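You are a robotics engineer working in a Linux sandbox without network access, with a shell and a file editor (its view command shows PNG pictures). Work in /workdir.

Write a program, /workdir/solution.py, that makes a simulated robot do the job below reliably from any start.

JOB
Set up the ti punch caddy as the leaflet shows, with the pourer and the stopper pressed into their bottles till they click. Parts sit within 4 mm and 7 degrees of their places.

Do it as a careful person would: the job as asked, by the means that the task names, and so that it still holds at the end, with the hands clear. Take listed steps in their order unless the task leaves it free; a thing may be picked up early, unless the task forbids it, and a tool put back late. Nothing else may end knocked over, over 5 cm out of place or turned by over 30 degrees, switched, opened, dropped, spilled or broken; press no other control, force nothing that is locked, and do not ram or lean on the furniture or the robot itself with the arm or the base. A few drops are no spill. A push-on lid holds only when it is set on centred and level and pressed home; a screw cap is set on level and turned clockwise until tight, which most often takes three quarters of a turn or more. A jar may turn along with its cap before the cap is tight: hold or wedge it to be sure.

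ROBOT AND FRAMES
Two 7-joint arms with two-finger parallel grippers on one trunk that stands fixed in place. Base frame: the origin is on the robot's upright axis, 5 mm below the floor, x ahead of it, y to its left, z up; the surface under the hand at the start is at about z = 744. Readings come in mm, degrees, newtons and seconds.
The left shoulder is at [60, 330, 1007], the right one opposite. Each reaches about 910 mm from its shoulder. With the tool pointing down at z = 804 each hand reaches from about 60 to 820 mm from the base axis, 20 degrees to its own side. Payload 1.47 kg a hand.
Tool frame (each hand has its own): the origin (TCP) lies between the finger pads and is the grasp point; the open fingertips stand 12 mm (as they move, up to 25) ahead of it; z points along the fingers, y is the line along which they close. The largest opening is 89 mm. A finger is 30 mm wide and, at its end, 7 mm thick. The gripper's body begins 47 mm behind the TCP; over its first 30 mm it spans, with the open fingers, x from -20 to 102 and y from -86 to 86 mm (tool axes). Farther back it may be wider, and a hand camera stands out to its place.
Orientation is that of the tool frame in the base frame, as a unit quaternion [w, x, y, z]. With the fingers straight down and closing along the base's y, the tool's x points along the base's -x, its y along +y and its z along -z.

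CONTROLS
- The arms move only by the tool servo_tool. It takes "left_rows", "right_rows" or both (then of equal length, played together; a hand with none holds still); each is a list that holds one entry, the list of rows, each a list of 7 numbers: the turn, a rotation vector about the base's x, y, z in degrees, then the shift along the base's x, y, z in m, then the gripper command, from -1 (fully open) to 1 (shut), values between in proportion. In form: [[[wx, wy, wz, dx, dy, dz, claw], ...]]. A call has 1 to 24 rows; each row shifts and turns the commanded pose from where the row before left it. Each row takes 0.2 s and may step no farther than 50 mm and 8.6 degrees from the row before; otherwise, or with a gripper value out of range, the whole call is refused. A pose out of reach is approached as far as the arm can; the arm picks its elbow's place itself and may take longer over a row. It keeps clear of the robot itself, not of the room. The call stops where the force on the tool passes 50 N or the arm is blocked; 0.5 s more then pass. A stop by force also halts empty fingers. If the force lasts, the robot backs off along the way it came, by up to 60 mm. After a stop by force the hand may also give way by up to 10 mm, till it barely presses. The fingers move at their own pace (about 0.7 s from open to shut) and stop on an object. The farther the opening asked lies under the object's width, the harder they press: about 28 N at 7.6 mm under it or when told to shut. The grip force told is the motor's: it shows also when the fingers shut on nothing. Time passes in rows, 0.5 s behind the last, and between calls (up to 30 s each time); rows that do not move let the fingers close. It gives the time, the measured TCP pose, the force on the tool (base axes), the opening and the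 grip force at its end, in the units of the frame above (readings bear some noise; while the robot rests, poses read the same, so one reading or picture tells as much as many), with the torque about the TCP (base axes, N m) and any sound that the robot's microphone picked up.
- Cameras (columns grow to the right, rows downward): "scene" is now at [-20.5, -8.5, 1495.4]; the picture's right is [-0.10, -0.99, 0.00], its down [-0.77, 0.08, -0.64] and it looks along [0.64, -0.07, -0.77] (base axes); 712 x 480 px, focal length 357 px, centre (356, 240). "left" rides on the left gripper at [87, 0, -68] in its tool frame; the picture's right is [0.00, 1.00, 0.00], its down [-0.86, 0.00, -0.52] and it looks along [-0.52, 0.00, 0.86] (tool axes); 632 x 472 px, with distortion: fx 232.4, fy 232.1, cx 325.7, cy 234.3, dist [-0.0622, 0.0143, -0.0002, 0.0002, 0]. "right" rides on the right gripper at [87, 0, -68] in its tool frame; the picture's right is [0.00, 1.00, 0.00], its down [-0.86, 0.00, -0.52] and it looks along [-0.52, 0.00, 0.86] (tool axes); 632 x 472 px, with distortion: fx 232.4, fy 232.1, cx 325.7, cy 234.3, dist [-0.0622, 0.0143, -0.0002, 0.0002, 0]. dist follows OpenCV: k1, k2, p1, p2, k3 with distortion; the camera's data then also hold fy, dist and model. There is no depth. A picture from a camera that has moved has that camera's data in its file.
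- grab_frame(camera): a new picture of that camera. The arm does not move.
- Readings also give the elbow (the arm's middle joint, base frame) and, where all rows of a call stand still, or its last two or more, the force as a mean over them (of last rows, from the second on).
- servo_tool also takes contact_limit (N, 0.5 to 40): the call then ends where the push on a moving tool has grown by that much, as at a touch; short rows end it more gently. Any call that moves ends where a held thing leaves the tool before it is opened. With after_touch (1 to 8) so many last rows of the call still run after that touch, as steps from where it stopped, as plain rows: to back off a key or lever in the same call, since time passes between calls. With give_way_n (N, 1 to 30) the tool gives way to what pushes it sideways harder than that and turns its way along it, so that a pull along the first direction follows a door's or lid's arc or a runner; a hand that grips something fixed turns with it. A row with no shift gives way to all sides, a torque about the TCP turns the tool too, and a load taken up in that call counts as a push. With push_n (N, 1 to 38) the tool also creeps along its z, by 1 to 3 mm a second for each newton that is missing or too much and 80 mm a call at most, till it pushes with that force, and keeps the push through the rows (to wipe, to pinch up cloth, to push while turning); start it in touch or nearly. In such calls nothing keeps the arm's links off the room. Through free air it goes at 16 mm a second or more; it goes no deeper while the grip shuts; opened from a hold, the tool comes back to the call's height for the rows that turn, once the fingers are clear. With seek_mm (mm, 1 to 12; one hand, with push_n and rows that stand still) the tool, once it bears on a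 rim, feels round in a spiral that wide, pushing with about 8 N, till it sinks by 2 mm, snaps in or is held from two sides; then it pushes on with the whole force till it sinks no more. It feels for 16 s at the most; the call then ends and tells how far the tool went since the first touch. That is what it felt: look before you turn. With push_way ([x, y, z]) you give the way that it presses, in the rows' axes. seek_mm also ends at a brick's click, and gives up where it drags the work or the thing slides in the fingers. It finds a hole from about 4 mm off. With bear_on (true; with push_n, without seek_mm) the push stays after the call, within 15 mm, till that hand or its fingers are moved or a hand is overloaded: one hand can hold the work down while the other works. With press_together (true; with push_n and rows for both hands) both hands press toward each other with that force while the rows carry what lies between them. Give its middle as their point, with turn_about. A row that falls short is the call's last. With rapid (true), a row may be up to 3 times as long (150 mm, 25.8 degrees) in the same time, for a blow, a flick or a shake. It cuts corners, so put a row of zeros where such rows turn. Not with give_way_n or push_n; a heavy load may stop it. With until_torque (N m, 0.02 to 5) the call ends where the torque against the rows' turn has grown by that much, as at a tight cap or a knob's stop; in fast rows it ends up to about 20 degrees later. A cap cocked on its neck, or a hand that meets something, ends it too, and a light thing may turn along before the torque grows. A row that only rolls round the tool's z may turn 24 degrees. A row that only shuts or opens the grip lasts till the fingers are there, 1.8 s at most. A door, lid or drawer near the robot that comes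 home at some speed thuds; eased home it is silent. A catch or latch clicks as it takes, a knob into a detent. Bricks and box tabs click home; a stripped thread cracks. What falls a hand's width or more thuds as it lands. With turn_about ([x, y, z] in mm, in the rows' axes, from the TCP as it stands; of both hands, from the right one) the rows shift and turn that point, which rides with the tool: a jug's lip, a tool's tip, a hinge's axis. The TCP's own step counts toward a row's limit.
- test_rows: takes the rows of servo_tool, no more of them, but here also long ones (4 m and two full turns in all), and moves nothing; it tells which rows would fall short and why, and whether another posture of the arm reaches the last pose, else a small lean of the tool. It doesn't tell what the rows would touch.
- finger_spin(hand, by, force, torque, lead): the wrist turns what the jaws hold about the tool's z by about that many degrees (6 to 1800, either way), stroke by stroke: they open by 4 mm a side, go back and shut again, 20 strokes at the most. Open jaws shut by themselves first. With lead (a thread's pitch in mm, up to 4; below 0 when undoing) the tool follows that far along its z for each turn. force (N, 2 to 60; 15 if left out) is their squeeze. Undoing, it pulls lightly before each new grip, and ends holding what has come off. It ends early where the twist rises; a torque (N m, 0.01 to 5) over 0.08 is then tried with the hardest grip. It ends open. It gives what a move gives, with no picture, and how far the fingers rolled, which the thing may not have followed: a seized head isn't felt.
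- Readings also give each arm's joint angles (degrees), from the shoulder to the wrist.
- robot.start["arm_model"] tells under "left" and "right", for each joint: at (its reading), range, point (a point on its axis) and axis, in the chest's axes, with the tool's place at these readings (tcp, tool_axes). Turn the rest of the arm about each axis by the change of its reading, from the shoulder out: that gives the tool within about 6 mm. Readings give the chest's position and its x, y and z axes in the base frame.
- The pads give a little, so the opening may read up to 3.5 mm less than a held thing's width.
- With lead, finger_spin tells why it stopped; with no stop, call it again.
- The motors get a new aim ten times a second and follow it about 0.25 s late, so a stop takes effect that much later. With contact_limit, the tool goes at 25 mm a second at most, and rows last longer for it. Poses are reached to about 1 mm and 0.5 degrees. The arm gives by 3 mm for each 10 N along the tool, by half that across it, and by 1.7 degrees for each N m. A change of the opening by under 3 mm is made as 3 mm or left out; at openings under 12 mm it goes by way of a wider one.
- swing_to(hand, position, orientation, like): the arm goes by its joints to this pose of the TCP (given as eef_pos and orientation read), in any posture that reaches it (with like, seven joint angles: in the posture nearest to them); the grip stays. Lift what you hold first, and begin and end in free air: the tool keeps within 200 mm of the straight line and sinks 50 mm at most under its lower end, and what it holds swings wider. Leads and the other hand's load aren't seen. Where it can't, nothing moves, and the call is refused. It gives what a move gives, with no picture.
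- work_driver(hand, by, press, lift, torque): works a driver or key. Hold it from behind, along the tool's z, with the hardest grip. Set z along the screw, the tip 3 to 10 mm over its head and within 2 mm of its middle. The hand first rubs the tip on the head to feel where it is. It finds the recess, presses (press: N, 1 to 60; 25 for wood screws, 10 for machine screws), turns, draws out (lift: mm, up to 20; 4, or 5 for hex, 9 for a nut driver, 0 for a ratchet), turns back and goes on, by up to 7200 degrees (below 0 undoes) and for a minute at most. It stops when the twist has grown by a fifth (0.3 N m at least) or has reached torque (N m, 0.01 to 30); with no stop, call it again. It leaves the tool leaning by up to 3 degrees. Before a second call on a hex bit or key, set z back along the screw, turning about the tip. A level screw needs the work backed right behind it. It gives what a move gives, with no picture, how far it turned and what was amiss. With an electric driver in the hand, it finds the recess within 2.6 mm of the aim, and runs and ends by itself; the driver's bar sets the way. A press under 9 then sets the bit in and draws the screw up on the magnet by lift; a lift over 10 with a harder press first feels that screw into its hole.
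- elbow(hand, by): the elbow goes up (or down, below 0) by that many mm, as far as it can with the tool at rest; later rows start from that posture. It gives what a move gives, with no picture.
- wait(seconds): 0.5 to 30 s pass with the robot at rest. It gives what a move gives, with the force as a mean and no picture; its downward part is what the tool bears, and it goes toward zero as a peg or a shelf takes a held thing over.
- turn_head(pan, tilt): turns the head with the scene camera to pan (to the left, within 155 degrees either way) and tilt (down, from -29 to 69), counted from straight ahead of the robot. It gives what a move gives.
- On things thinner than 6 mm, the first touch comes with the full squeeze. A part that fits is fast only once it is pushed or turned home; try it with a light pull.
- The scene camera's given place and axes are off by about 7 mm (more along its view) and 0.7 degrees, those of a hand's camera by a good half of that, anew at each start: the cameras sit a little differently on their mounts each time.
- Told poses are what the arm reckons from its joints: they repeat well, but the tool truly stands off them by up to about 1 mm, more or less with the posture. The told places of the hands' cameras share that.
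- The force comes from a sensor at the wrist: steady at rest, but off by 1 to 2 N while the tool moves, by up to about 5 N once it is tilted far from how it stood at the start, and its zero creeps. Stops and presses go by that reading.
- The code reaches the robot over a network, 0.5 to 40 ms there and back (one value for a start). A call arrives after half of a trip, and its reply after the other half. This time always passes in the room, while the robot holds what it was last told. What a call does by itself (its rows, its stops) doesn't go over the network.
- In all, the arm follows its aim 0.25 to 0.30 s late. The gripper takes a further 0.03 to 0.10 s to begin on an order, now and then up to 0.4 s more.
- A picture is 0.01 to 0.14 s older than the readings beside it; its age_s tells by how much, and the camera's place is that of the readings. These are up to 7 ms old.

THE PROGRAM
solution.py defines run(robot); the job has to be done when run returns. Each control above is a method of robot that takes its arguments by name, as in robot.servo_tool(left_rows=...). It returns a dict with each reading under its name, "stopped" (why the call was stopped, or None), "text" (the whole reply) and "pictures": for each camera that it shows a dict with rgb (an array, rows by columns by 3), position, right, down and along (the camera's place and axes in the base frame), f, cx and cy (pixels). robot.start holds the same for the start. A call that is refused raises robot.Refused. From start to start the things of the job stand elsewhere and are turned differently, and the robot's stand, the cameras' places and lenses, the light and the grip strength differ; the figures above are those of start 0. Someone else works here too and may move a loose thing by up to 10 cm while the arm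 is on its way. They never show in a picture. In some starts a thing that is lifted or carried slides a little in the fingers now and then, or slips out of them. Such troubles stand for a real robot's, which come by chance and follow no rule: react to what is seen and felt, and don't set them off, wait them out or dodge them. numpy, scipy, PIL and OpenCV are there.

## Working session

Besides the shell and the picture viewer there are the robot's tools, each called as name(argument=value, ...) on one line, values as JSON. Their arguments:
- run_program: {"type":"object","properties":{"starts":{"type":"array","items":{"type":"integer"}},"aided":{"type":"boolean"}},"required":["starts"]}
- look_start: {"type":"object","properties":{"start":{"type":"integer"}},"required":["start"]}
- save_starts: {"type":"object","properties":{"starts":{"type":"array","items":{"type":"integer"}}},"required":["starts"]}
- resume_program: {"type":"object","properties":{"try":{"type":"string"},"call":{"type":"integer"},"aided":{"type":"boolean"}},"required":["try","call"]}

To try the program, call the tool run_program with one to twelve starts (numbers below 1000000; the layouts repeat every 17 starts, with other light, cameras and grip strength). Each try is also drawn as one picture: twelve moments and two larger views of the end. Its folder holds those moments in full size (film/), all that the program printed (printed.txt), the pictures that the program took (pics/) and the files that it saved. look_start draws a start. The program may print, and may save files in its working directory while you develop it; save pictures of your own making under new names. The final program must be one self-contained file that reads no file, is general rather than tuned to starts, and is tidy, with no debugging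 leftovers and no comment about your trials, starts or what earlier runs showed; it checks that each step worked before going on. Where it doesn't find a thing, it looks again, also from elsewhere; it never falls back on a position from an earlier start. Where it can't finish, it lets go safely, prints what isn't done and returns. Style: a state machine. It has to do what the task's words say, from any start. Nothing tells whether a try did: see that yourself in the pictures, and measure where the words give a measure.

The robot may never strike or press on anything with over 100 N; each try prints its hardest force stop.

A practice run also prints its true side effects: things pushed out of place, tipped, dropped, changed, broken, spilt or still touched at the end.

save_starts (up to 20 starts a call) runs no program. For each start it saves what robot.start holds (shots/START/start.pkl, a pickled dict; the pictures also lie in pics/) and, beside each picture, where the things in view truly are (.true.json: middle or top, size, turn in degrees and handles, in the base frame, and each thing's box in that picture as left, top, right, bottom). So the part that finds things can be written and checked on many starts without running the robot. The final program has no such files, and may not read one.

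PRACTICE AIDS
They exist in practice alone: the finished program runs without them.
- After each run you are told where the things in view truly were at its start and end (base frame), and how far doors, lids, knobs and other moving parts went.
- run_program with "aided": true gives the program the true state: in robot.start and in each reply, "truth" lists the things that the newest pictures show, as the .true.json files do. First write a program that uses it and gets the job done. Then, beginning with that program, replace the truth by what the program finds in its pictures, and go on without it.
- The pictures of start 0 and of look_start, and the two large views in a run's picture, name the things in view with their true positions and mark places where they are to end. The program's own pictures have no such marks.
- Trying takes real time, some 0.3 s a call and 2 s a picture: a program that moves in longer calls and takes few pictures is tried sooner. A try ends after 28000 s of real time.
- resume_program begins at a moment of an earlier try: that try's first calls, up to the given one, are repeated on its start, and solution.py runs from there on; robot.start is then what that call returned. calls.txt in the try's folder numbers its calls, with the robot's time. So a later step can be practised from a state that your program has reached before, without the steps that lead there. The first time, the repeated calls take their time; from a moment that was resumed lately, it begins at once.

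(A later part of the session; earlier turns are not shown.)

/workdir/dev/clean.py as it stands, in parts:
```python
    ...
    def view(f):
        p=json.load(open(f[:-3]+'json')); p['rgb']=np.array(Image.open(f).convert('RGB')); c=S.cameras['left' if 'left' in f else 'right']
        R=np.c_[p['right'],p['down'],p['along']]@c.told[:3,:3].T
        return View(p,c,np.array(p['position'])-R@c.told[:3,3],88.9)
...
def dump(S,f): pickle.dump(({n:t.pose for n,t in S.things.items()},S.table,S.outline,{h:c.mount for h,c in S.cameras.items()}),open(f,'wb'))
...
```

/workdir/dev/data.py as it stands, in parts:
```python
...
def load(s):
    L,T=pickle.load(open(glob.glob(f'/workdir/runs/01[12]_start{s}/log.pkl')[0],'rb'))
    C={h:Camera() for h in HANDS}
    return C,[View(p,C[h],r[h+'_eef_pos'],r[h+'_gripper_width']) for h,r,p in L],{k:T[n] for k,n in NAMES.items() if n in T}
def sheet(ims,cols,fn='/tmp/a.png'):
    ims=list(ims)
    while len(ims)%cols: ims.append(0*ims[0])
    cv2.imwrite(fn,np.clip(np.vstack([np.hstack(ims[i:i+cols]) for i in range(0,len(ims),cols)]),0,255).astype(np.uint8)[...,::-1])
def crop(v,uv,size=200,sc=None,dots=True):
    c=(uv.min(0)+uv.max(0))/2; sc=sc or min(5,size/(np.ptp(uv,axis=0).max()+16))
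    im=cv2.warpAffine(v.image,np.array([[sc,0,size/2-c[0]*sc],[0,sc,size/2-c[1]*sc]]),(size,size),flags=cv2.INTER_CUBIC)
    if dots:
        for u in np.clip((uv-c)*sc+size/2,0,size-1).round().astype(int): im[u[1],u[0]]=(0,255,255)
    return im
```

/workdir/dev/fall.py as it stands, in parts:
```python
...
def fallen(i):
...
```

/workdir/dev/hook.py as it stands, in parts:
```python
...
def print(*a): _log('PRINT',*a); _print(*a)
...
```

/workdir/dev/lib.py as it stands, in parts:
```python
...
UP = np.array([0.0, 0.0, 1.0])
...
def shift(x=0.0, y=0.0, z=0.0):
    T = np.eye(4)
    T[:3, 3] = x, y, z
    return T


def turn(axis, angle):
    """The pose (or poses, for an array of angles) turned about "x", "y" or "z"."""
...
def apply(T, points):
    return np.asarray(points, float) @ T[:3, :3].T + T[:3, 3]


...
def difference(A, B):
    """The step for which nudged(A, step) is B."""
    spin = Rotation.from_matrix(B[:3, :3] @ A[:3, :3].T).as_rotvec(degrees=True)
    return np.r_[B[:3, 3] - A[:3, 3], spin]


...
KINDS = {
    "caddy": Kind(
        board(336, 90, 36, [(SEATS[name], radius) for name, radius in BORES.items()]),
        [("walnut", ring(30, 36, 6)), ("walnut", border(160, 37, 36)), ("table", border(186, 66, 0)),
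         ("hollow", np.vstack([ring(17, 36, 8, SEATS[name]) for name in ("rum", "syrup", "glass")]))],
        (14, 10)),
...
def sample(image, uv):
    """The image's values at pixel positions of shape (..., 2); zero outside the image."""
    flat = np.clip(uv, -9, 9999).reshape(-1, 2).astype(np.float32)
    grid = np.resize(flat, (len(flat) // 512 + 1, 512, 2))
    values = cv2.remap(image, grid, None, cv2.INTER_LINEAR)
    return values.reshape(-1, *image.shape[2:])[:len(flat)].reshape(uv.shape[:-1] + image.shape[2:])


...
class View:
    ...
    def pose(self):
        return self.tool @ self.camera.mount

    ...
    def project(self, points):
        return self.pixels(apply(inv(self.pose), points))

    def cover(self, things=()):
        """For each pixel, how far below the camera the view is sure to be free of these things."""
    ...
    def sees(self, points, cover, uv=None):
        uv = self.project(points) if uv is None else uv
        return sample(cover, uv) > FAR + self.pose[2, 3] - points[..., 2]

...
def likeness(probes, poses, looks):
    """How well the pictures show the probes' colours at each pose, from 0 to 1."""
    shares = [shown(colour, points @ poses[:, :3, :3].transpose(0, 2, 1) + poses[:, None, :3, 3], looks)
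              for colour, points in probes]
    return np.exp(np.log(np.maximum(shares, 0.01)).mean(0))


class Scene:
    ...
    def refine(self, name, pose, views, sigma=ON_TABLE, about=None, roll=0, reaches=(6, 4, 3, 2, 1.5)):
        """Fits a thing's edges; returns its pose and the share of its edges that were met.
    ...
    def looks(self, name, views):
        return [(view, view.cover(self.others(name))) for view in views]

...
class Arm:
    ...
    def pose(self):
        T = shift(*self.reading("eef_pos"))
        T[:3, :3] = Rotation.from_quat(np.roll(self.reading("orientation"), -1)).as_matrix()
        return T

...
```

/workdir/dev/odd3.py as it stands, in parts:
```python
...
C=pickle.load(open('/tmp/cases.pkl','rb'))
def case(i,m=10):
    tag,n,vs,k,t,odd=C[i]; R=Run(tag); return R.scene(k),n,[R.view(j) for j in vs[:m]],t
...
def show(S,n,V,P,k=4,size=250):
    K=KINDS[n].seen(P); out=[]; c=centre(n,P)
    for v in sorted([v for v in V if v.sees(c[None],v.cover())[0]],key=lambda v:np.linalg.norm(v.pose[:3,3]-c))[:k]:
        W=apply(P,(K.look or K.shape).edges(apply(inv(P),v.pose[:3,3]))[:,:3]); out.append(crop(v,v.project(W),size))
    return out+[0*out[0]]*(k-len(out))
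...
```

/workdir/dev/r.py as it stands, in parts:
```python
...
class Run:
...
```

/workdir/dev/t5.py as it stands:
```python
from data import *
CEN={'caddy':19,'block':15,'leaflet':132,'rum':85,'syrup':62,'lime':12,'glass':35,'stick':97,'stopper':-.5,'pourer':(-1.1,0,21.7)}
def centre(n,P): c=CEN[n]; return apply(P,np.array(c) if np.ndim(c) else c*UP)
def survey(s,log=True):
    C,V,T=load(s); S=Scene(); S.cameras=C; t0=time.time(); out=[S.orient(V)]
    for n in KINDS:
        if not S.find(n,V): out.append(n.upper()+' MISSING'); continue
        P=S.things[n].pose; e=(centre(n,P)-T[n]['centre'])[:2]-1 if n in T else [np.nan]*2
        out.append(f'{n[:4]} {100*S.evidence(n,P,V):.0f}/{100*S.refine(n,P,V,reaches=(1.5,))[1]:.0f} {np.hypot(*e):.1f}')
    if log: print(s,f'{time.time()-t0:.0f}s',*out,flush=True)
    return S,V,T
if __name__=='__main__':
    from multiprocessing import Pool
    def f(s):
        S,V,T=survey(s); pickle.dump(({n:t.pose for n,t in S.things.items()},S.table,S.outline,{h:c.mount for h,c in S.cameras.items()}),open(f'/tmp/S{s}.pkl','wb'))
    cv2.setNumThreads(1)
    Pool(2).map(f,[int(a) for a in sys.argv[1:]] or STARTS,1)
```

View /tmp/a.png

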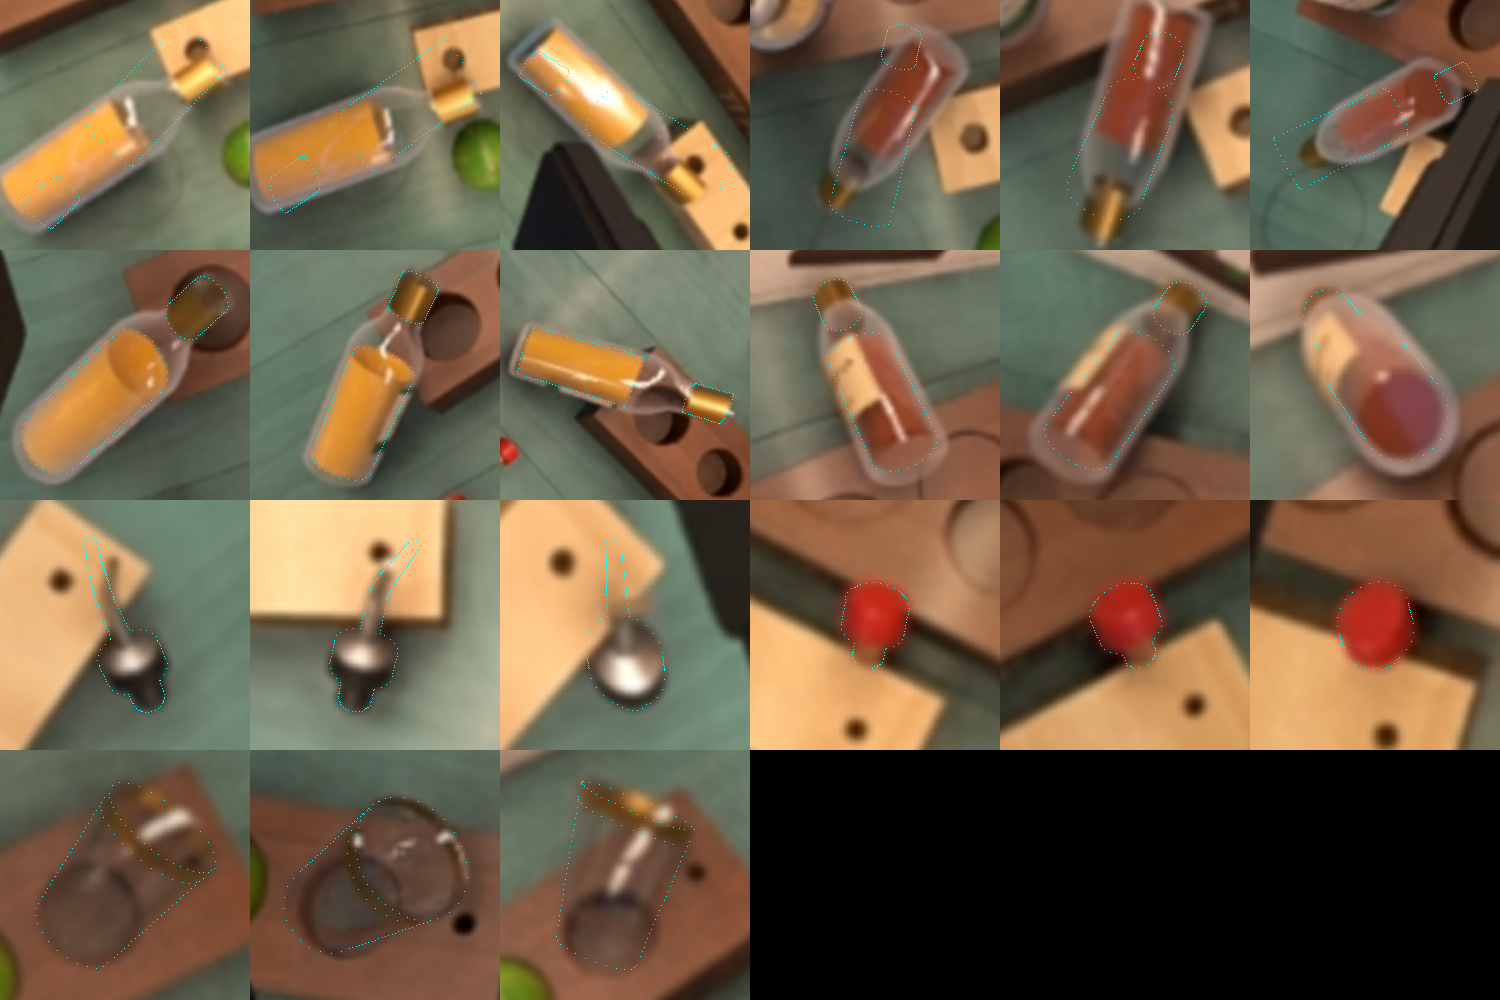

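```bash
cd /workdir/dev; export OMP_NUM_THREADS=1 OPENBLAS_NUM_THREADS=1; cat > odd4.py <<'E'
from odd3 import *
TP={}
for i in (7,8,9,30,38,40,42,43,50,55,59,54,61):
    S,n,V,t=case(i); K=KINDS[n]; G=[]
    for h in range(0,360,3):
        P=turn('z',h)@turn('y',t['tilt']); G.append(shift(*(np.add(t['centre'],(.7,.7,-1))-centre(n,P)))@P)
    G=np.array(G); sc=likeness(K.fallen.probes,G,S.looks(n,V)); k=sc.argmax()
    P,met=max((S.refine(n,G[j%120],V,(2,2,1,1,1,5),shift(*t['centre'])) for j in(k,k+60)),key=lambda f:f[1]); TP[i]=P
    zs=(20,50,85,115,130,147,153,160) if n=='rum' else (15,40,62,82,95,107,112,117); row=[]
    for z in zs:
        p=apply(P,[z*UP]); T=np.array([sample(np.dstack(v.tones),v.project(p))[0] for v,c in S.looks(n,V) if v.sees(p,c)[0]])
        row.append('%4.1f%5.1f%5.1f'%tuple(np.median(T,0)))
    print(i,n[:3],f'{met:.2f}','|'.join(row))
pickle.dump(TP,open('/tmp/TP.pkl','wb'))
E
python3 odd4.py
```

```text
7 rum 0.75  0.6 -0.6  0.3| 0.6 -0.8  0.3| 0.6 -0.7  0.3| 0.1 -0.0 -0.1| 0.2  0.0 -0.0| 0.5 -0.6  0.2| 0.5 -0.7  0.2| 0.5 -0.6  0.2
8 rum 0.55  0.5 -0.5  0.3| 0.5 -0.4  0.4| 0.6 -0.4  0.0| 0.2 -0.1 -0.0| 0.4 -0.1 -0.2| 0.4 -0.4  0.0| 0.4 -0.5  0.3| 0.4 -0.4  0.3
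9 rum 0.56  0.3 -0.3  0.3| 0.2 -0.0  0.5| 0.2  0.0  0.5| 0.2 -0.0 -0.1| 0.2 -0.0 -0.0| 0.4 -0.3  0.0| 0.5 -0.3 -0.0| 0.6 -0.7 -0.0
30 rum 0.79  0.5 -0.7  0.4| 0.5 -1.0  0.4| 0.5 -0.9  0.4| 0.2 -0.1 -0.1| 0.2 -0.0 -0.1| 0.4 -0.3 -0.1| 0.5 -0.4 -0.0| 0.6 -0.8 -0.1
numpy/_core/fromnumeric.py:3860: RuntimeWarning: Mean of empty slice.
  return _methods._mean(a, axis=axis, dtype=dtype,
numpy/_core/_methods.py:144: RuntimeWarning: invalid value encountered in scalar divide
  ret = ret.dtype.type(ret / rcount)
Traceback (most recent call last):
  File "/workdir/dev/odd4.py", line 12, in <module>
    row.append('%4.1f%5.1f%5.1f'%tuple(np.median(T,0)))
                                 ~~~~~^^^^^^^^^^^^^^^^
TypeError: 'numpy.float64' object is not iterable
```

```bash
cd /workdir/dev; export OMP_NUM_THREADS=1 OPENBLAS_NUM_THREADS=1; sed -i 's/for v,c in S.looks(n,V) if v.sees(p,c)\[0\]/for v in V if v.sees(p,v.cover())[0]/' odd4.py; python3 odd4.py | tail -9; python3 - <<'E'
from odd3 import *
TP=pickle.load(open('/tmp/TP.pkl','rb')); ims=[]
for i,P in TP.items():
    S,n,V,t=case(i); ims+=show(S,n,V,P,2,210)
sheet(ims,7)
E
```

```text
38 rum 0.72  0.5 -0.7  0.3| 0.4 -0.7  0.4| 0.5 -0.4  0.4| 0.2 -0.0 -0.2| 0.3 -0.0 -0.2| 0.6 -0.7  0.1| 0.5 -0.7  0.2| 0.5 -0.4  0.0
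40 rum 0.76  0.5 -0.8  0.3| 0.5 -0.9  0.3| 0.5 -0.7  0.3| 0.2 -0.0 -0.2| 0.1  0.0 -0.0| 0.4 -0.4  0.3| 0.4 -0.4  0.3| 0.4 -0.4  0.3
42 rum 0.60  0.6 -0.6  0.2| 0.6 -0.6  0.3| 0.5 -0.3  0.3| 0.3 -0.0 -0.3| 0.4 -0.0 -0.3| 0.5 -0.4 -0.0| 0.4 -0.4 -0.1| 0.4 -0.4 -0.4
43 rum 0.63  0.6 -0.9  0.3| 0.6 -0.8  0.3| 0.6 -0.8  0.3| 0.1  0.0 -0.3| 0.2  0.0 -0.2| 0.5 -0.5  0.1| 0.5 -0.6  0.3| 0.5 -0.6  0.4
50 rum 0.76  0.6 -0.8  0.4| 0.6 -1.0  0.3| 0.6 -0.8  0.2| 0.2  0.0  0.0| 0.2 -0.0 -0.2| 0.6 -0.6 -0.3| 0.6 -0.7 -0.3| 0.6 -0.7 -0.2
55 rum 0.69  0.4 -0.3  0.5| 0.5 -0.6  0.4| 0.6 -0.8  0.3| 0.1  0.0 -0.1| 0.2  0.0  0.1| 0.5 -0.5  0.1| 0.6 -0.7 -0.1| 0.6 -0.7 -0.1
59 rum 0.51  0.6 -0.7  0.2| 0.6 -0.7  0.2| 0.6 -0.6  0.3| 0.6 -0.3 -0.1| 0.5 -0.2 -0.4| 0.5 -0.7 -0.0| 0.5 -0.4 -0.0| 0.5 -0.3 -0.2
54 syr 0.52  0.7 -0.1 -0.2| 0.6 -0.0 -0.1| 0.7 -0.0 -0.3| 0.4  0.1 -0.3| 0.4  0.0 -0.4| 0.4 -0.2 -0.0| 0.5 -0.4  0.0| 0.5 -0.5  0.0
61 syr 0.53  0.9 -0.3 -0.5| 0.7 -0.2 -0.4| 0.6 -0.2 -0.1| 0.5 -0.1  0.1| 0.4 -0.1 -0.2| 0.5 -0.1 -0.1| 0.5 -0.1 -0.1| 0.5 -0.2 -0.3
```

View /tmp/a.png

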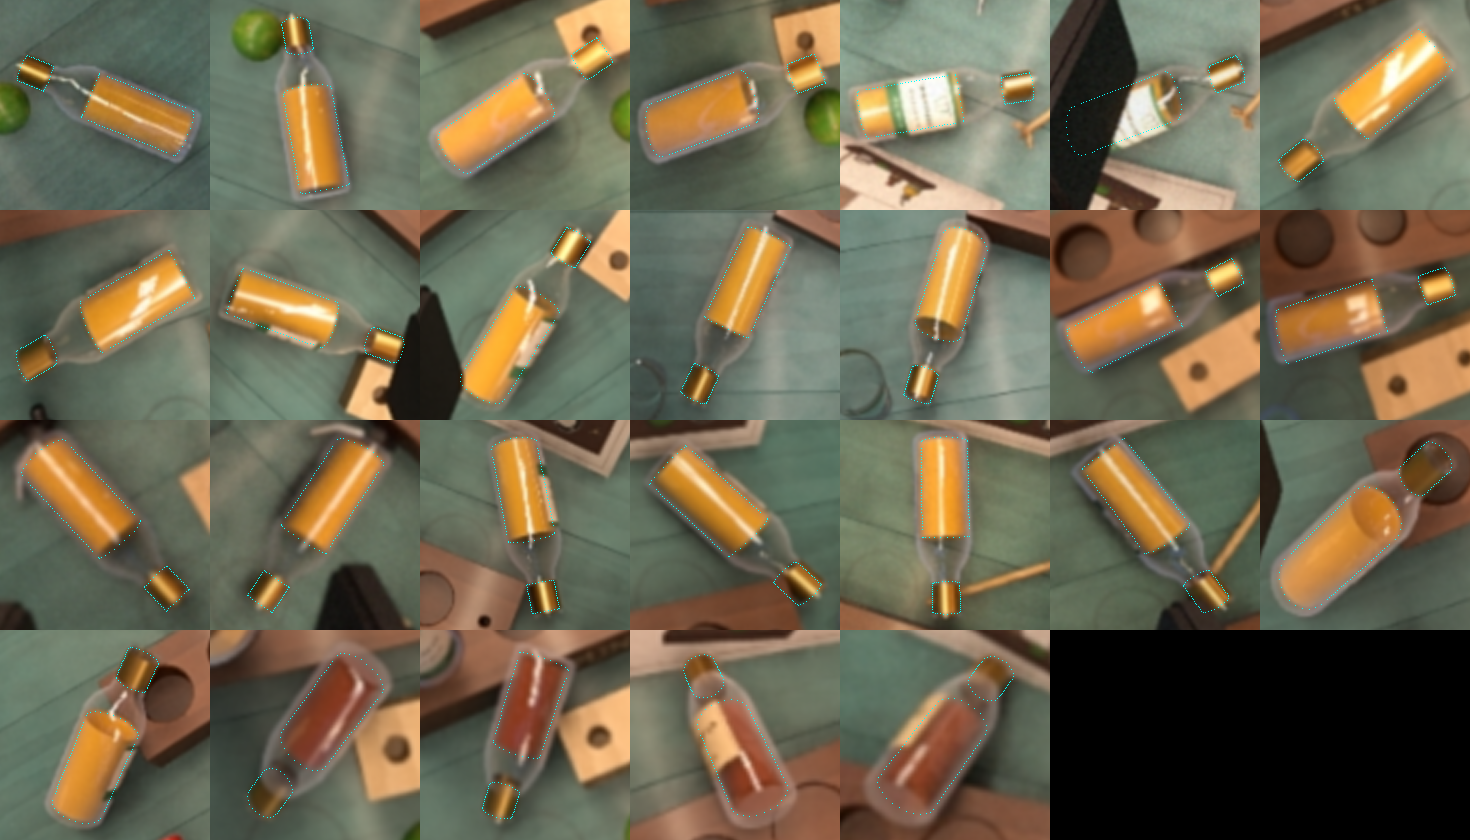

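```bash
cd /workdir/dev; export OMP_NUM_THREADS=1 OPENBLAS_NUM_THREADS=1; python3 - <<'E'
from odd3 import *
ims=[]
for i in (54,59,61,39,58,49):
    S,n,V,t=case(i); R=Run(C[i][0]); F=[R.view(j) for j in range(10)]; c=np.array([t['centre']])
    for v in sorted([v for v in V if v.sees(c,v.cover())[0]],key=lambda v:np.linalg.norm(v.pose[:3,3]-c))[:4]:
        e=min(F,key=lambda e:np.abs(e.tool-v.tool).max()); print(i,difference(e.tool,v.tool).round(2),np.median(v.image/(e.image+1)).round(2),end='|')
        v.image=np.abs(v.image-e.image)*5; ims.append(crop(v,v.project(c),180,sc=1.4,dots=False))
    print()
sheet(ims,8)
E
```

```text
54 [ 0.1  -0.2  -0.1  -0.09 -0.13 -0.11] 1.05|54 [ 0.    0.2  -0.2   0.2   0.08  0.16] 1.11|54 [ 0.7  -0.6   0.1   0.2  -0.09  0.1 ] 0.96|54 [ 0.2  -0.8  -0.6   0.12 -0.2   0.14] 1.09|
59 [-0.5   1.1  -0.5  -0.02 -0.3   0.16] 0.97|59 [ 0.2   0.   -0.3   0.25  0.06 -0.06] 0.97|59 [ 0.2   1.   -0.5  -0.16 -0.04 -0.37] 0.98|59 [ 0.4   0.    0.2  -0.3  -0.02  0.16] 0.98|
61 [-0.3   0.7  -0.7  -0.17 -0.12  0.12] 0.94|61 [-0.2  -0.4   0.2  -0.01  0.17 -0.06] 0.9|61 [ 0.5  -0.2  -0.4   0.23 -0.02 -0.02] 0.99|61 [-0.5   0.1   0.1  -0.09  0.15 -0.22] 1.04|
39 [ 0.1   0.4   0.1   0.24  0.13 -0.06] 0.93|39 [ 0.    0.4   0.2  -0.06 -0.26 -0.12] 0.98|39 [ 0.3   0.    0.3   0.   -0.13 -0.07] 1.07|39 [-0.3   0.   -0.3   0.11 -0.24 -0.14] 1.08|
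58 [ 0.2   0.5   0.2  -0.44  0.28  0.15] 0.99|58 [-0.1  -0.7   1.   -0.04  0.06  0.09] 0.95|58 [ 0.6  -2.2   0.8  -0.25 -0.01  0.06] 1.01|58 [ 0.2   0.6   0.4  -0.17 -0.09  0.31] 1.09|
49 [0.6  0.1  0.3  0.01 0.35 0.17] 0.95|49 [-0.6  -0.1   0.2   0.02 -0.1   0.14] 0.96|49 [ 0.    0.   -0.4   0.1  -0.08 -0.05] 1.02|49 [-0.3   0.2  -0.1   0.08 -0.14 -0.1 ] 1.02|
```

View /tmp/a.png

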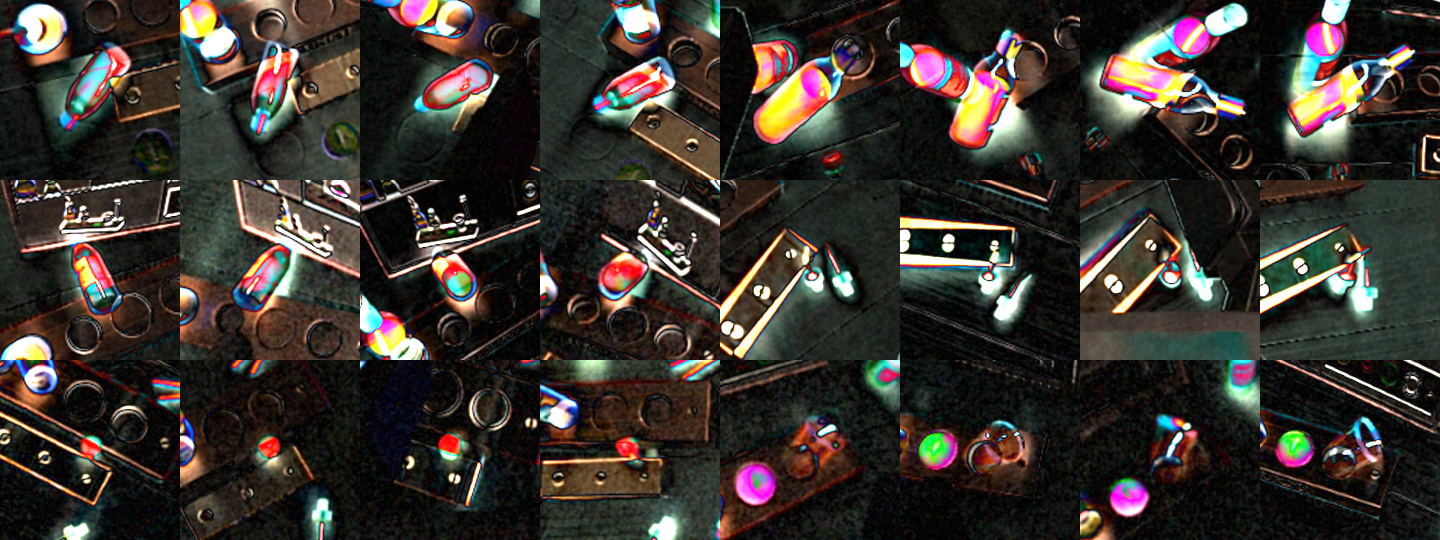

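```bash
cd /workdir && wc -l src/*.py && cat src/50_scene.py
```

```text
   102 src/10_base.py
    81 src/20_kin.py
   188 src/30_shapes.py
   225 src/35_things.py
   180 src/40_view.py
   410 src/50_scene.py
   434 src/60_plan.py
   170 src/70_arm.py
   349 src/80_job.py
  2139 total
# ------------------------------------------------------------------- scene

AREA = ((250, 1200), (-750, 750))                       # where the table may lie
POSE_ERROR = (0.45, 0.45, 0.45, 0.05, 0.05, 0.05)       # of the tool, from one view to another
RANGE_ERROR = 1.5                                       # of a thing's distance, as its size tells it
ON_TABLE = (8, 8, 0, 0, 0, 5)                           # how far a thing may be off its guessed pose
PROPPED = (8, 8, 4, 3, 3, 5)
IN_SEAT = (1.2, 1.2, 0.7, 0.2, 0.2, 0)
LEANING = (0.7, 0.7, 0.7, 2, 2, 0)
FIRM = (0.3, 1, 0.3, 0.12, 0.12, 0.12)                  # in the fingers, in the tool's axes
SLID = (3, 1, 3, 1, 6, 1)
SUNK = (0.6, 0.6, 3, 0.2, 0.2, 0.2)
UNMOVED = (0.7, 0.7, 0.3, 0, 0, 0.15)
LEANS = np.vstack([ring(1.3 * k, 0, max(6 * k, 1)) for k in range(5)])
GOOD_TURN, GOOD_LEAN = 3.5, 1.8                         # of a part in its seat
GOOD_OFFSET = (3.3, 3.3, 2.2)                           # of a part in a shallow recess
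MERITS = (0.47, 0.4, 0.33)                              # of colours times edges, as more views come in
SURE = 0.52                                             # the merit at which a search ends
CANDIDATES = 4                                          # how many doubtful places a search brings up
UNSEEN = 0.3                                            # what a hidden point counts for


class Place(Enum):
    """Where a loose thing may have come to rest."""
    TABLE = auto()
    BOARD = auto()
    PROPPED = auto()


def grid(limits, pitch):
    axes = [np.arange(low, high + pitch / 2, pitch) for low, high in limits]
    return np.stack(np.meshgrid(*axes, indexing="ij"), axis=-1).reshape(-1, len(axes)).astype(float)


def shown(colour, points, looks):
    """The share of the visible points, along the last axis, that show the colour."""
    total, count = 0.0, 0.0
    for view, cover in looks:
        uv = view.project(points)
        seen = view.sees(points, cover, uv)
        total, count = total + dot(view.colour(colour, uv), seen), count + seen.sum(-1)
    lacking = np.maximum(0.3 * len(looks) * points.shape[-2] - count, 0)
    return (total + UNSEEN * lacking) / (count + lacking)


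def likeness(probes, poses, looks):
    """How well the pictures show the probes' colours at each pose, from 0 to 1."""
    shares = [shown(colour, points @ poses[:, :3, :3].transpose(0, 2, 1) + poses[:, None, :3, 3], looks)
              for colour, points in probes]
    return np.exp(np.log(np.maximum(shares, 0.01)).mean(0))


class Scene:
    """What the hands' cameras have found out about the table and the things on it."""

    def __init__(self):
        self.cameras = {hand: Camera() for hand in HANDS}
        self.table = 740.0
        self.outline = None
        self.things = {}

    def others(self, *names):
        return [thing for name, thing in self.things.items() if name not in names]

    def seat(self, name):
        seat = self.things[PARTS[name].base].pose @ PARTS[name].seat
        return spun(seat, heading(self.things["caddy"].pose[:, 0]) - heading(seat[:, 0]))

    def seated(self, name, pose=None):
        """Whether the part stands in its seat, however it is turned."""
        if name not in PARTS or not {name, PARTS[name].base} <= self.things.keys():
            return False
        pose = self.things[name].pose if pose is None else pose
        limits = GOOD_OFFSET if PARTS[name].shallow else 16
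        return np.linalg.norm((pose - self.seat(name))[:3, 3] / limits) < 1 and lean(pose) < 15

    def leans(self, name):
        return KINDS[name].tall and lean(self.things[name].pose) > GOOD_LEAN

    def misturn(self, name):
        """By how much a seated part is turned from how it should stand."""
        angle = heading(self.things[name].pose[:, 0]) - heading(self.things["caddy"].pose[:, 0])
        return wrap(angle, PARTS[name].period) if PARTS[name].period else 0.0

    def put(self, name, pose):
        """Notes a thing's pose; the parts seated in it go along."""
        change = pose @ inv(self.things[name].pose)
        for other, part in PARTS.items():
            if part.base == name and other in self.things and self.seated(other):
                self.put(other, change @ self.things[other].pose)
        self.things[name].pose = pose

    def hover(self, name, pose):
        """The pose above this one at which the part is clear of what it stands in or lies against."""
        rise = PARTS[name].depth if self.seated(name, pose) else 35 * (lean(pose) > 45)
        return shift(z=HOVER + rise) @ pose

    def inset(self, spots):
        """How far inside the table's edge the spots lie."""
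        inward = unit(np.roll(self.outline, -1, axis=0) - self.outline)[:, ::-1] * (-1, 1)
        return dot(spots[:, None] - self.outline, inward).min(1)

    def room(self, spots, name):
        """How far the spots lie from all things but the named one, as seen from above."""
        clouds = [thing.cloud[:, :2] for thing in self.others(name)]
        return cKDTree(np.vstack(clouds + [np.zeros((1, 2))])).query(spots)[0]

    def ledge(self, spots):
        """The height of the board that lies at each spot; 0 where the table is bare."""
        heights = np.zeros(len(spots))
        for board in (self.things[name] for name in ("caddy", "block") if name in self.things):
            local = (spots - board.pose[:2, 3]) @ board.pose[:2, :2]
            corner = board.kind.shape.cloud.max(0)
            heights[(np.abs(local) < corner[:2]).all(1)] = corner[2]
        return heights

    def spots(self, name, place, spots):
        """Those of the spots at which a thing may rest in that place, each with its height."""
        room, ledge, level = self.room(spots, name), self.ledge(spots), np.full(len(spots), self.table)
        if place is Place.TABLE:
            return np.c_[spots, level][(room > 9) & (self.inset(spots) > 20)]
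        if place is Place.BOARD:
            return np.c_[spots, level + ledge][ledge > 0]
        beside = cKDTree(spots[ledge > 0]).query(spots)[0] < 70
        return np.vstack([np.c_[spots, level + rise][beside] for rise in (6, 20, 34)])

    def find_table(self, views):
        spots = grid(AREA, 10)
        points = np.c_[spots, np.full(len(spots), self.table)][:, None] + ring(4, 0, 3)
        bare = spots[shown("table", points, [(view, view.cover()) for view in views]) > 0.55]
        self.outline = cv2.convexHull(bare.astype(np.float32))[:, 0] if len(bare) > 500 else None
        return self.outline is not None

    def find_mounts(self, views):
        """Places each camera on its hand by where the open fingers appear."""
        for camera in self.cameras.values():
            own = [view for view in views if view.camera is camera]
            view, told = own[0], inv(camera.told)
            edge = finger_edges(view.width).edges(camera.told[:3, 3])
            points, ahead = apply(told, edge[:, :3]), apply(told, edge[:, :3] + edge[:, 3:])
            normal = 1.5 * unit(view.pixels(ahead) - view.pixels(points))[:, ::-1] * (1, -1)
            shifts = grid(((-14, 14), (-12, 12), (-12, 16)), 1.2) * (1, 1, 1.6)
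            image, scores = np.log(np.mean([v.image for v in own], axis=0) + 10), []
            for batch in np.array_split(shifts, 12):
                uv = view.pixels(points - batch[:, None])
                contrast = np.linalg.norm(sample(image, uv + normal) - sample(image, uv - normal), axis=-1)
                scores.extend(np.minimum(contrast, 1).mean(1))
            camera.mount = camera.told @ shift(*shifts[np.argmax(scores)])

    def calibrate(self, views):
        """Measures the cameras' mounts and the table's height on the fingers and the caddy."""
        caddy, cameras = self.things["caddy"], list(self.cameras.values())

        def mounts(x):
            return {c: nudged(c.mount, step) for c, step in zip(cameras, x.reshape(-1, 6))}

        def place(x):
            mount, pose = mounts(x), nudged(caddy.pose, x[12:18])
            return [inv(nudged(view.tool, error) @ mount[view.camera]) @ pose
                    for view, error in zip(views, x[18:].reshape(-1, 6))
                    ] + [inv(mount[view.camera]) for view in views]

        tracks = [(view, caddy.kind.shape, view.cover(self.others("caddy"))) for view in views]
        tracks += [(view, finger_edges(view.width), None) for view in views]
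        sigma = (3, 3, 3, 0.3, 0.3, 0.3) * 2 + (9, 9, 9, 0, 0, 3) + POSE_ERROR * len(views)
        x, met = fit_edges(tracks, place, sigma, (9, 7, 5, 3, 2, 1.5))
        if met > 0.6:
            for camera, mount in mounts(x).items():
                camera.mount = mount
            caddy.pose = nudged(caddy.pose, x[12:18])
            self.table = caddy.pose[2, 3]
        return met > 0.6

    def orient(self, views):
        """Finds the table and the caddy, and measures the cameras on them."""
        self.find_mounts(views)
        if not self.find_table(views):
            return False
        pose, score = next(self.search("caddy", np.eye(4), views))
        self.things["caddy"] = Thing(KINDS["caddy"], pose)
        return score > 0.4 and self.calibrate(views)

    def search(self, name, rest, views, place=Place.TABLE, nearby=False):
        """The poses at which the colours of a thing that rests in that way show best, and how well."""
        kind, looks = KINDS[name].seen(rest), self.looks(name, views)
        (pitch, turning), propped = kind.pitch, place is Place.PROPPED
        steps = np.array([pitch, pitch, 8 * propped, turning, kind.sloping * propped])
        area = [(c - 130, c + 130) for c in self.things[name].cloud.mean(0)[:2]] if nearby else AREA
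        spots = self.spots(name, place, grid(area, pitch))

        def poses(places):
            T = turn("z", places[:, 3]) @ turn("y", places[:, 4]) @ rest
            T[:, :3, 3] += places[:, :3] + (kind.resting(rest) - rest)[:3, 3]
            return T.astype(np.float32)

        def fittest(places, probes, count):
            batches = np.array_split(places, 1 + len(places) // 1500)
            score = np.hstack([likeness(probes, poses(batch), looks) for batch in batches])
            order = np.argsort(-score)[:count]
            return places[order[score[order] >= 0.3 * score.max()]], score.max()

        likely = np.c_[spots, np.zeros((len(spots), 2))]
        if len(likely):
            likely, _ = fittest(likely, kind.probes[:1], 100 * turning)
        while len(likely):
            places = likely
            tries = grid([(0, 0)] * 3 + [(0, 360 // turning - 1), (-3 * propped, 3 * propped)], 1) * steps
            for scale, count in zip((1, 0.6, 0.4, 0.2, 0.1, 0.05), (30, 30, 10, 3, 1, 1)):
                places, score = fittest((places[:, None] + tries).reshape(-1, 5), kind.probes, count)
                tries = np.unique(grid([(-1, 1)] * 5, 1) * steps, axis=0) * scale
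            yield poses(places)[0].astype(float), score
            likely = likely[np.linalg.norm((likely - places)[:, :2], axis=1) > 30 + 40 * propped]

    def refine(self, name, pose, views, sigma=ON_TABLE, about=None, roll=0, reaches=(6, 4, 3, 2, 1.5)):
        """Fits a thing's edges; returns its pose and the share of its edges that were met.

        sigma is its freedom in the frame `about`, and roll that around its own axis.
        """
        about = shift(*pose[:3, 3]) if about is None else about
        sights = [np.r_[unit((about - view.pose)[:3, 3]), 0, 0, 0] for view in views]
        errors = np.r_[np.multiply(POSE_ERROR, len(views) > 1), RANGE_ERROR]

        def moved(x):
            return about @ nudged(np.eye(4), x[:6]) @ inv(about) @ pose @ turn("z", x[6])

        def place(x):
            return [inv(nudged(view.pose, error[:6] + error[6] * sight)) @ moved(x)
                    for view, sight, error in zip(views, sights, x[7:].reshape(-1, 7))]

        kind = KINDS[name].seen(pose)
        shape = kind.look or kind.shape
        reaches = (20, 12, *reaches) if shape.colour else reaches
        tracks = [(view, shape, cover) for view, cover in self.looks(name, views)]
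        x, met = fit_edges(tracks, place, np.r_[sigma, roll, np.tile(errors, len(views))], reaches)
        return moved(x), met

    def looks(self, name, views):
        return [(view, view.cover(self.others(name))) for view in views]

    def in_sight(self, name, view):
        """The share of a thing that the view should show."""
        return view.sees(self.things[name].cloud, view.cover(self.others(name))).mean()

    def evidence(self, name, pose, views):
        return likeness(KINDS[name].seen(pose).probes, pose[None], self.looks(name, views))[0]

    def candidates(self, name, views, places, nearby):
        """Rounds of guesses at a thing's pose, one for each way it may rest: pose, score and freedom."""
        kind = KINDS[name]
        rests = kind.rests_like(self.things[name].pose) if nearby else kind.rests
        for place in places:
            sigma = PROPPED if place is Place.PROPPED else ON_TABLE
            searches = [self.search(name, rest, views, place, nearby)
                        for rest in rests if sigma is ON_TABLE or 45 < lean(rest) < 135]
            for guesses in itertools.islice(itertools.zip_longest(*searches), CANDIDATES):
                yield [(*guess, sigma) for guess in guesses if guess]

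    def find(self, name, views, merit=0.26, places=(Place.TABLE,), nearby=False, rival=0):
        """Searches for a thing and notes where it is, unless a rival fit meets more of its edges."""
        best = None
        for guesses in self.candidates(name, views, places, nearby):
            for guess, score, sigma in guesses:
                pivot = shift(*apply(guess, KINDS[name].seen(guess).probes[0][1]).mean(0))
                for angle in (0, -10, 10, -20, 20) if lean(guess) > 45 and score > 0.6 else (0,):
                    if score > max(merit, 0.6 * nearby) and (merit < SURE or not angle):
                        pose, met = self.refine(name, pivot @ turn("z", angle) @ inv(pivot) @ guess, views, sigma)
                        if met > max(0.45, rival) and score * met > merit:
                            best, merit = pose, score * met
            if merit > SURE:
                break
        if best is not None:
            self.things.setdefault(name, Thing(KINDS[name], best))
            self.put(name, best)
            self.read_label(name, views)
        return best is not None

    def track(self, name, views, sigma, turns=((0, 0, 0),), least=0.5, roll=0):
        """Measures a thing anew close to where it was, trying each of these turns about its own axes."""
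        guesses = [self.things[name].pose @ nudged(np.eye(4), np.r_[0, 0, 0, vector]) for vector in turns]
        fits = [self.refine(name, guess, views, sigma, roll=roll) for guess in guesses]
        pose, met = max(fits, key=lambda fit: fit[1])
        if met > least:
            self.put(name, pose)
        return met > least

    def track_seated(self, name, views):
        """Measures where a part stands in its seat, and whether a tall one leans."""
        if not KINDS[name].tall:
            return self.track(name, views, IN_SEAT)
        return (self.track(name, views, IN_SEAT, least=0.75)
                or self.track(name, views, LEANING, LEANS, least=0.45))

    def track_held(self, name, view):
        """Measures how a part lies in the fingers; false if it does not show there."""
        pose, pads = self.things[name].pose, view.tool @ shift(z=15)
        roll = 3 * (lean(pose) > 45 and bool(PARTS[name].period))
        guesses = [(pose @ turn("z", angle), FIRM, pads, abs(angle) / 300)
                   for angle in ((0, -12, 12, -24, 24, -36, 36) if roll else (0,))]
        guesses += [(shift(z=-drop) @ pose, SUNK, shift(*pads[:3, 3]), 0.14) for drop in range(3, 28, 5)]
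        guesses += [(pads @ shift(x, 0, z) @ turn("y", angle) @ inv(pads) @ pose, SLID, pads, 0.3)
                    for x, z, angle in itertools.product((0, -6, 6), (0, -6, 6), (0, -14, 14))]
        best, merit = pose, 0
        for guess, sigma, about, doubt in guesses:
            if merit < 0.88 - doubt and not (doubt and PARTS[name].soft):
                fitted, met = self.refine(name, guess, [view], sigma, about, roll)
                if met - doubt > merit + 0.02:
                    best, merit = fitted, met - doubt
        if merit > 0.35:
            self.things[name].pose = best
        return merit > 0.35 or (PARTS[name].soft and self.evidence(name, pose, [view]) > 0.35)

    def measure(self, name, views):
        """Measures how a part stands and is turned in its seat; false if the views leave that open."""
        if PARTS[name].shallow:
            self.track(PARTS[name].base, views, UNMOVED)
        period, there = PARTS[name].period, self.track_seated(name, views)
        if KINDS[name].label or not period:
            return there and self.read_label(name, views)
        sigma, leans = (LEANING, LEANS[:19]) if KINDS[name].tall else (IN_SEAT, LEANS[:1])
        turns = [tilt + angle * UP for tilt in leans for angle in range(0, period, 12)]
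        return self.track(name, views, sigma, turns, least=0.6, roll=10)

    def locate(self, name, views):
        """Measures a part that rests in its seat or on the table, or finds it nearby."""
        pose = self.things[name].pose
        if self.seated(name):
            return self.track_seated(name, views)
        lying, best, merit = lean(pose) > 45, pose, 0
        guesses = [(self.rested(name, rest, angle), 0.08 * rank)
                   for rank, rest in enumerate(KINDS[name].rests_like(pose)) for angle in {0, -3 * lying, 3 * lying}]
        for guess, doubt in guesses + [(pose, 0.02)]:
            fitted, met = self.refine(name, guess, views, (3, 3, 0.3, 0, 0, 5 * lying))
            if met - doubt > merit:
                best, merit = fitted, met - doubt
        if merit < 0.75 and self.find(name, views, nearby=True, rival=merit + 0.15):
            return True
        there = merit > 0.55 or (merit > 0.38 and merit * self.evidence(name, best, views) > 0.2)
        if there:
            self.put(name, best)
        return there

    def account_for(self, name, views, merit):
        """Finds a thing by a fit of that merit; at the least merit, it may also show faintly where it was."""
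        known, seated = name in self.things, self.seated(name)
        if name not in PARTS:
            return (known and self.locate(name, views)) or self.find(name, views, merit)
        least = 0.8 if KINDS[name].tall else 0.5
        if seated and self.refine(name, self.things[name].pose, views, UNMOVED)[1] > least:
            return True
        return ((seated and self.track_seated(name, views)) or (known and self.find_seated(name, views))
                or self.find(name, views, MERITS[0] if seated else merit, Place)
                or (known and merit == MERITS[-1] and self.locate(name, views)))

    def find_seated(self, name, views):
        """Whether a part has left its spot and fallen into its seat."""
        there = (self.refine(name, self.things[name].pose, views, UNMOVED)[1] < 0.55
                 and self.refine(name, self.seat(name), views, (4, 4, 2, 1, 1, 0))[1] > 0.55)
        if there:
            self.things[name].pose = self.seat(name)
        return there

    def settle(self, name, inserted):
        """Lets a released part sink into its seat or onto the table."""
        thing = self.things[name]
        if inserted:
            seat = self.seat(name)
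            thing.pose = spun(seat, heading(thing.pose[:, 0]) - heading(seat[:, 0]))
        else:
            thing.pose = self.rested(name, thing.kind.rests_like(thing.pose)[0])

    def rested(self, name, rest, angle=0):
        """A thing's pose if it comes to rest in that way on what is under it, turned by the angle."""
        T = self.things[name].pose @ inv(rest)
        height = self.table + (name in PARTS) * self.ledge(T[None, :2, 3])[0]
        return shift(*T[:2, 3], height) @ turn("z", heading(T[:, 0]) + angle) @ KINDS[name].resting(rest)

    def watch(self, view, handled):
        """Follows loose things, other than the handled one, that the view shows to have been moved."""
        for name, thing in self.things.items():
            if (name != handled and not self.seated(name) and self.in_sight(name, view) > 0.7
                    and self.evidence(name, thing.pose, [view]) < 0.35):
                _, met = self.refine(name, thing.pose, [view])
                if met < 0.55:
                    self.find(name, [view], nearby=True, rival=met + 0.2)

    def read_label(self, name, views):
        """Turns a standing bottle so that its label is where it shows; true if sure enough to act on."""
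        thing, score = self.things[name], np.zeros(360)
        if not thing.kind.label or lean(thing.pose) > 15:
            return True
        radius, weights = thing.kind.label
        for view in views:
            pose, _ = self.refine(name, thing.pose, [view], IN_SEAT, reaches=(3, 2, 1.5))
            behind = [other for other in PARTS if self.seated(other)
                      and dot((self.things[other].pose - pose)[:2, 3], (view.pose - pose)[:2, 3]) < 0]
            cover = view.cover(self.others(name, *behind))
            toward = unit(apply(inv(pose), view.pose[:3, 3]) - ring(radius, 50, 360)) * (1, 1, 0)
            facing = (np.clip(2 * dot(unit(toward), ring(1, 0, 360)) - 0.9, 0, 1)
                      * np.clip(3 * np.linalg.norm(toward, axis=1) - 1, 0, 1))
            points = apply(pose, np.stack([ring(radius, z, 360) for z in weights]))
            tones = sample(np.dstack(view.tones), view.project(points))
            signal = np.einsum("zat,zt->a", tones, list(weights.values()))
            vote = np.clip(signal, -1, 1) * facing * view.sees(points, cover).all(0)
            score += sum(np.roll(vote, 90 + k) for k in range(-LABEL_ARC, LABEL_ARC + 1))
        best = np.argmax(score - 0.02 * np.abs(wrap(np.arange(360))))
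        thing.pose = thing.pose @ turn("z", best)
        rivals = np.abs(wrap(np.arange(360) - best)) > max(9, abs(self.misturn(name)) / 2)
        return score[best] - score[rivals].max() > 3
```

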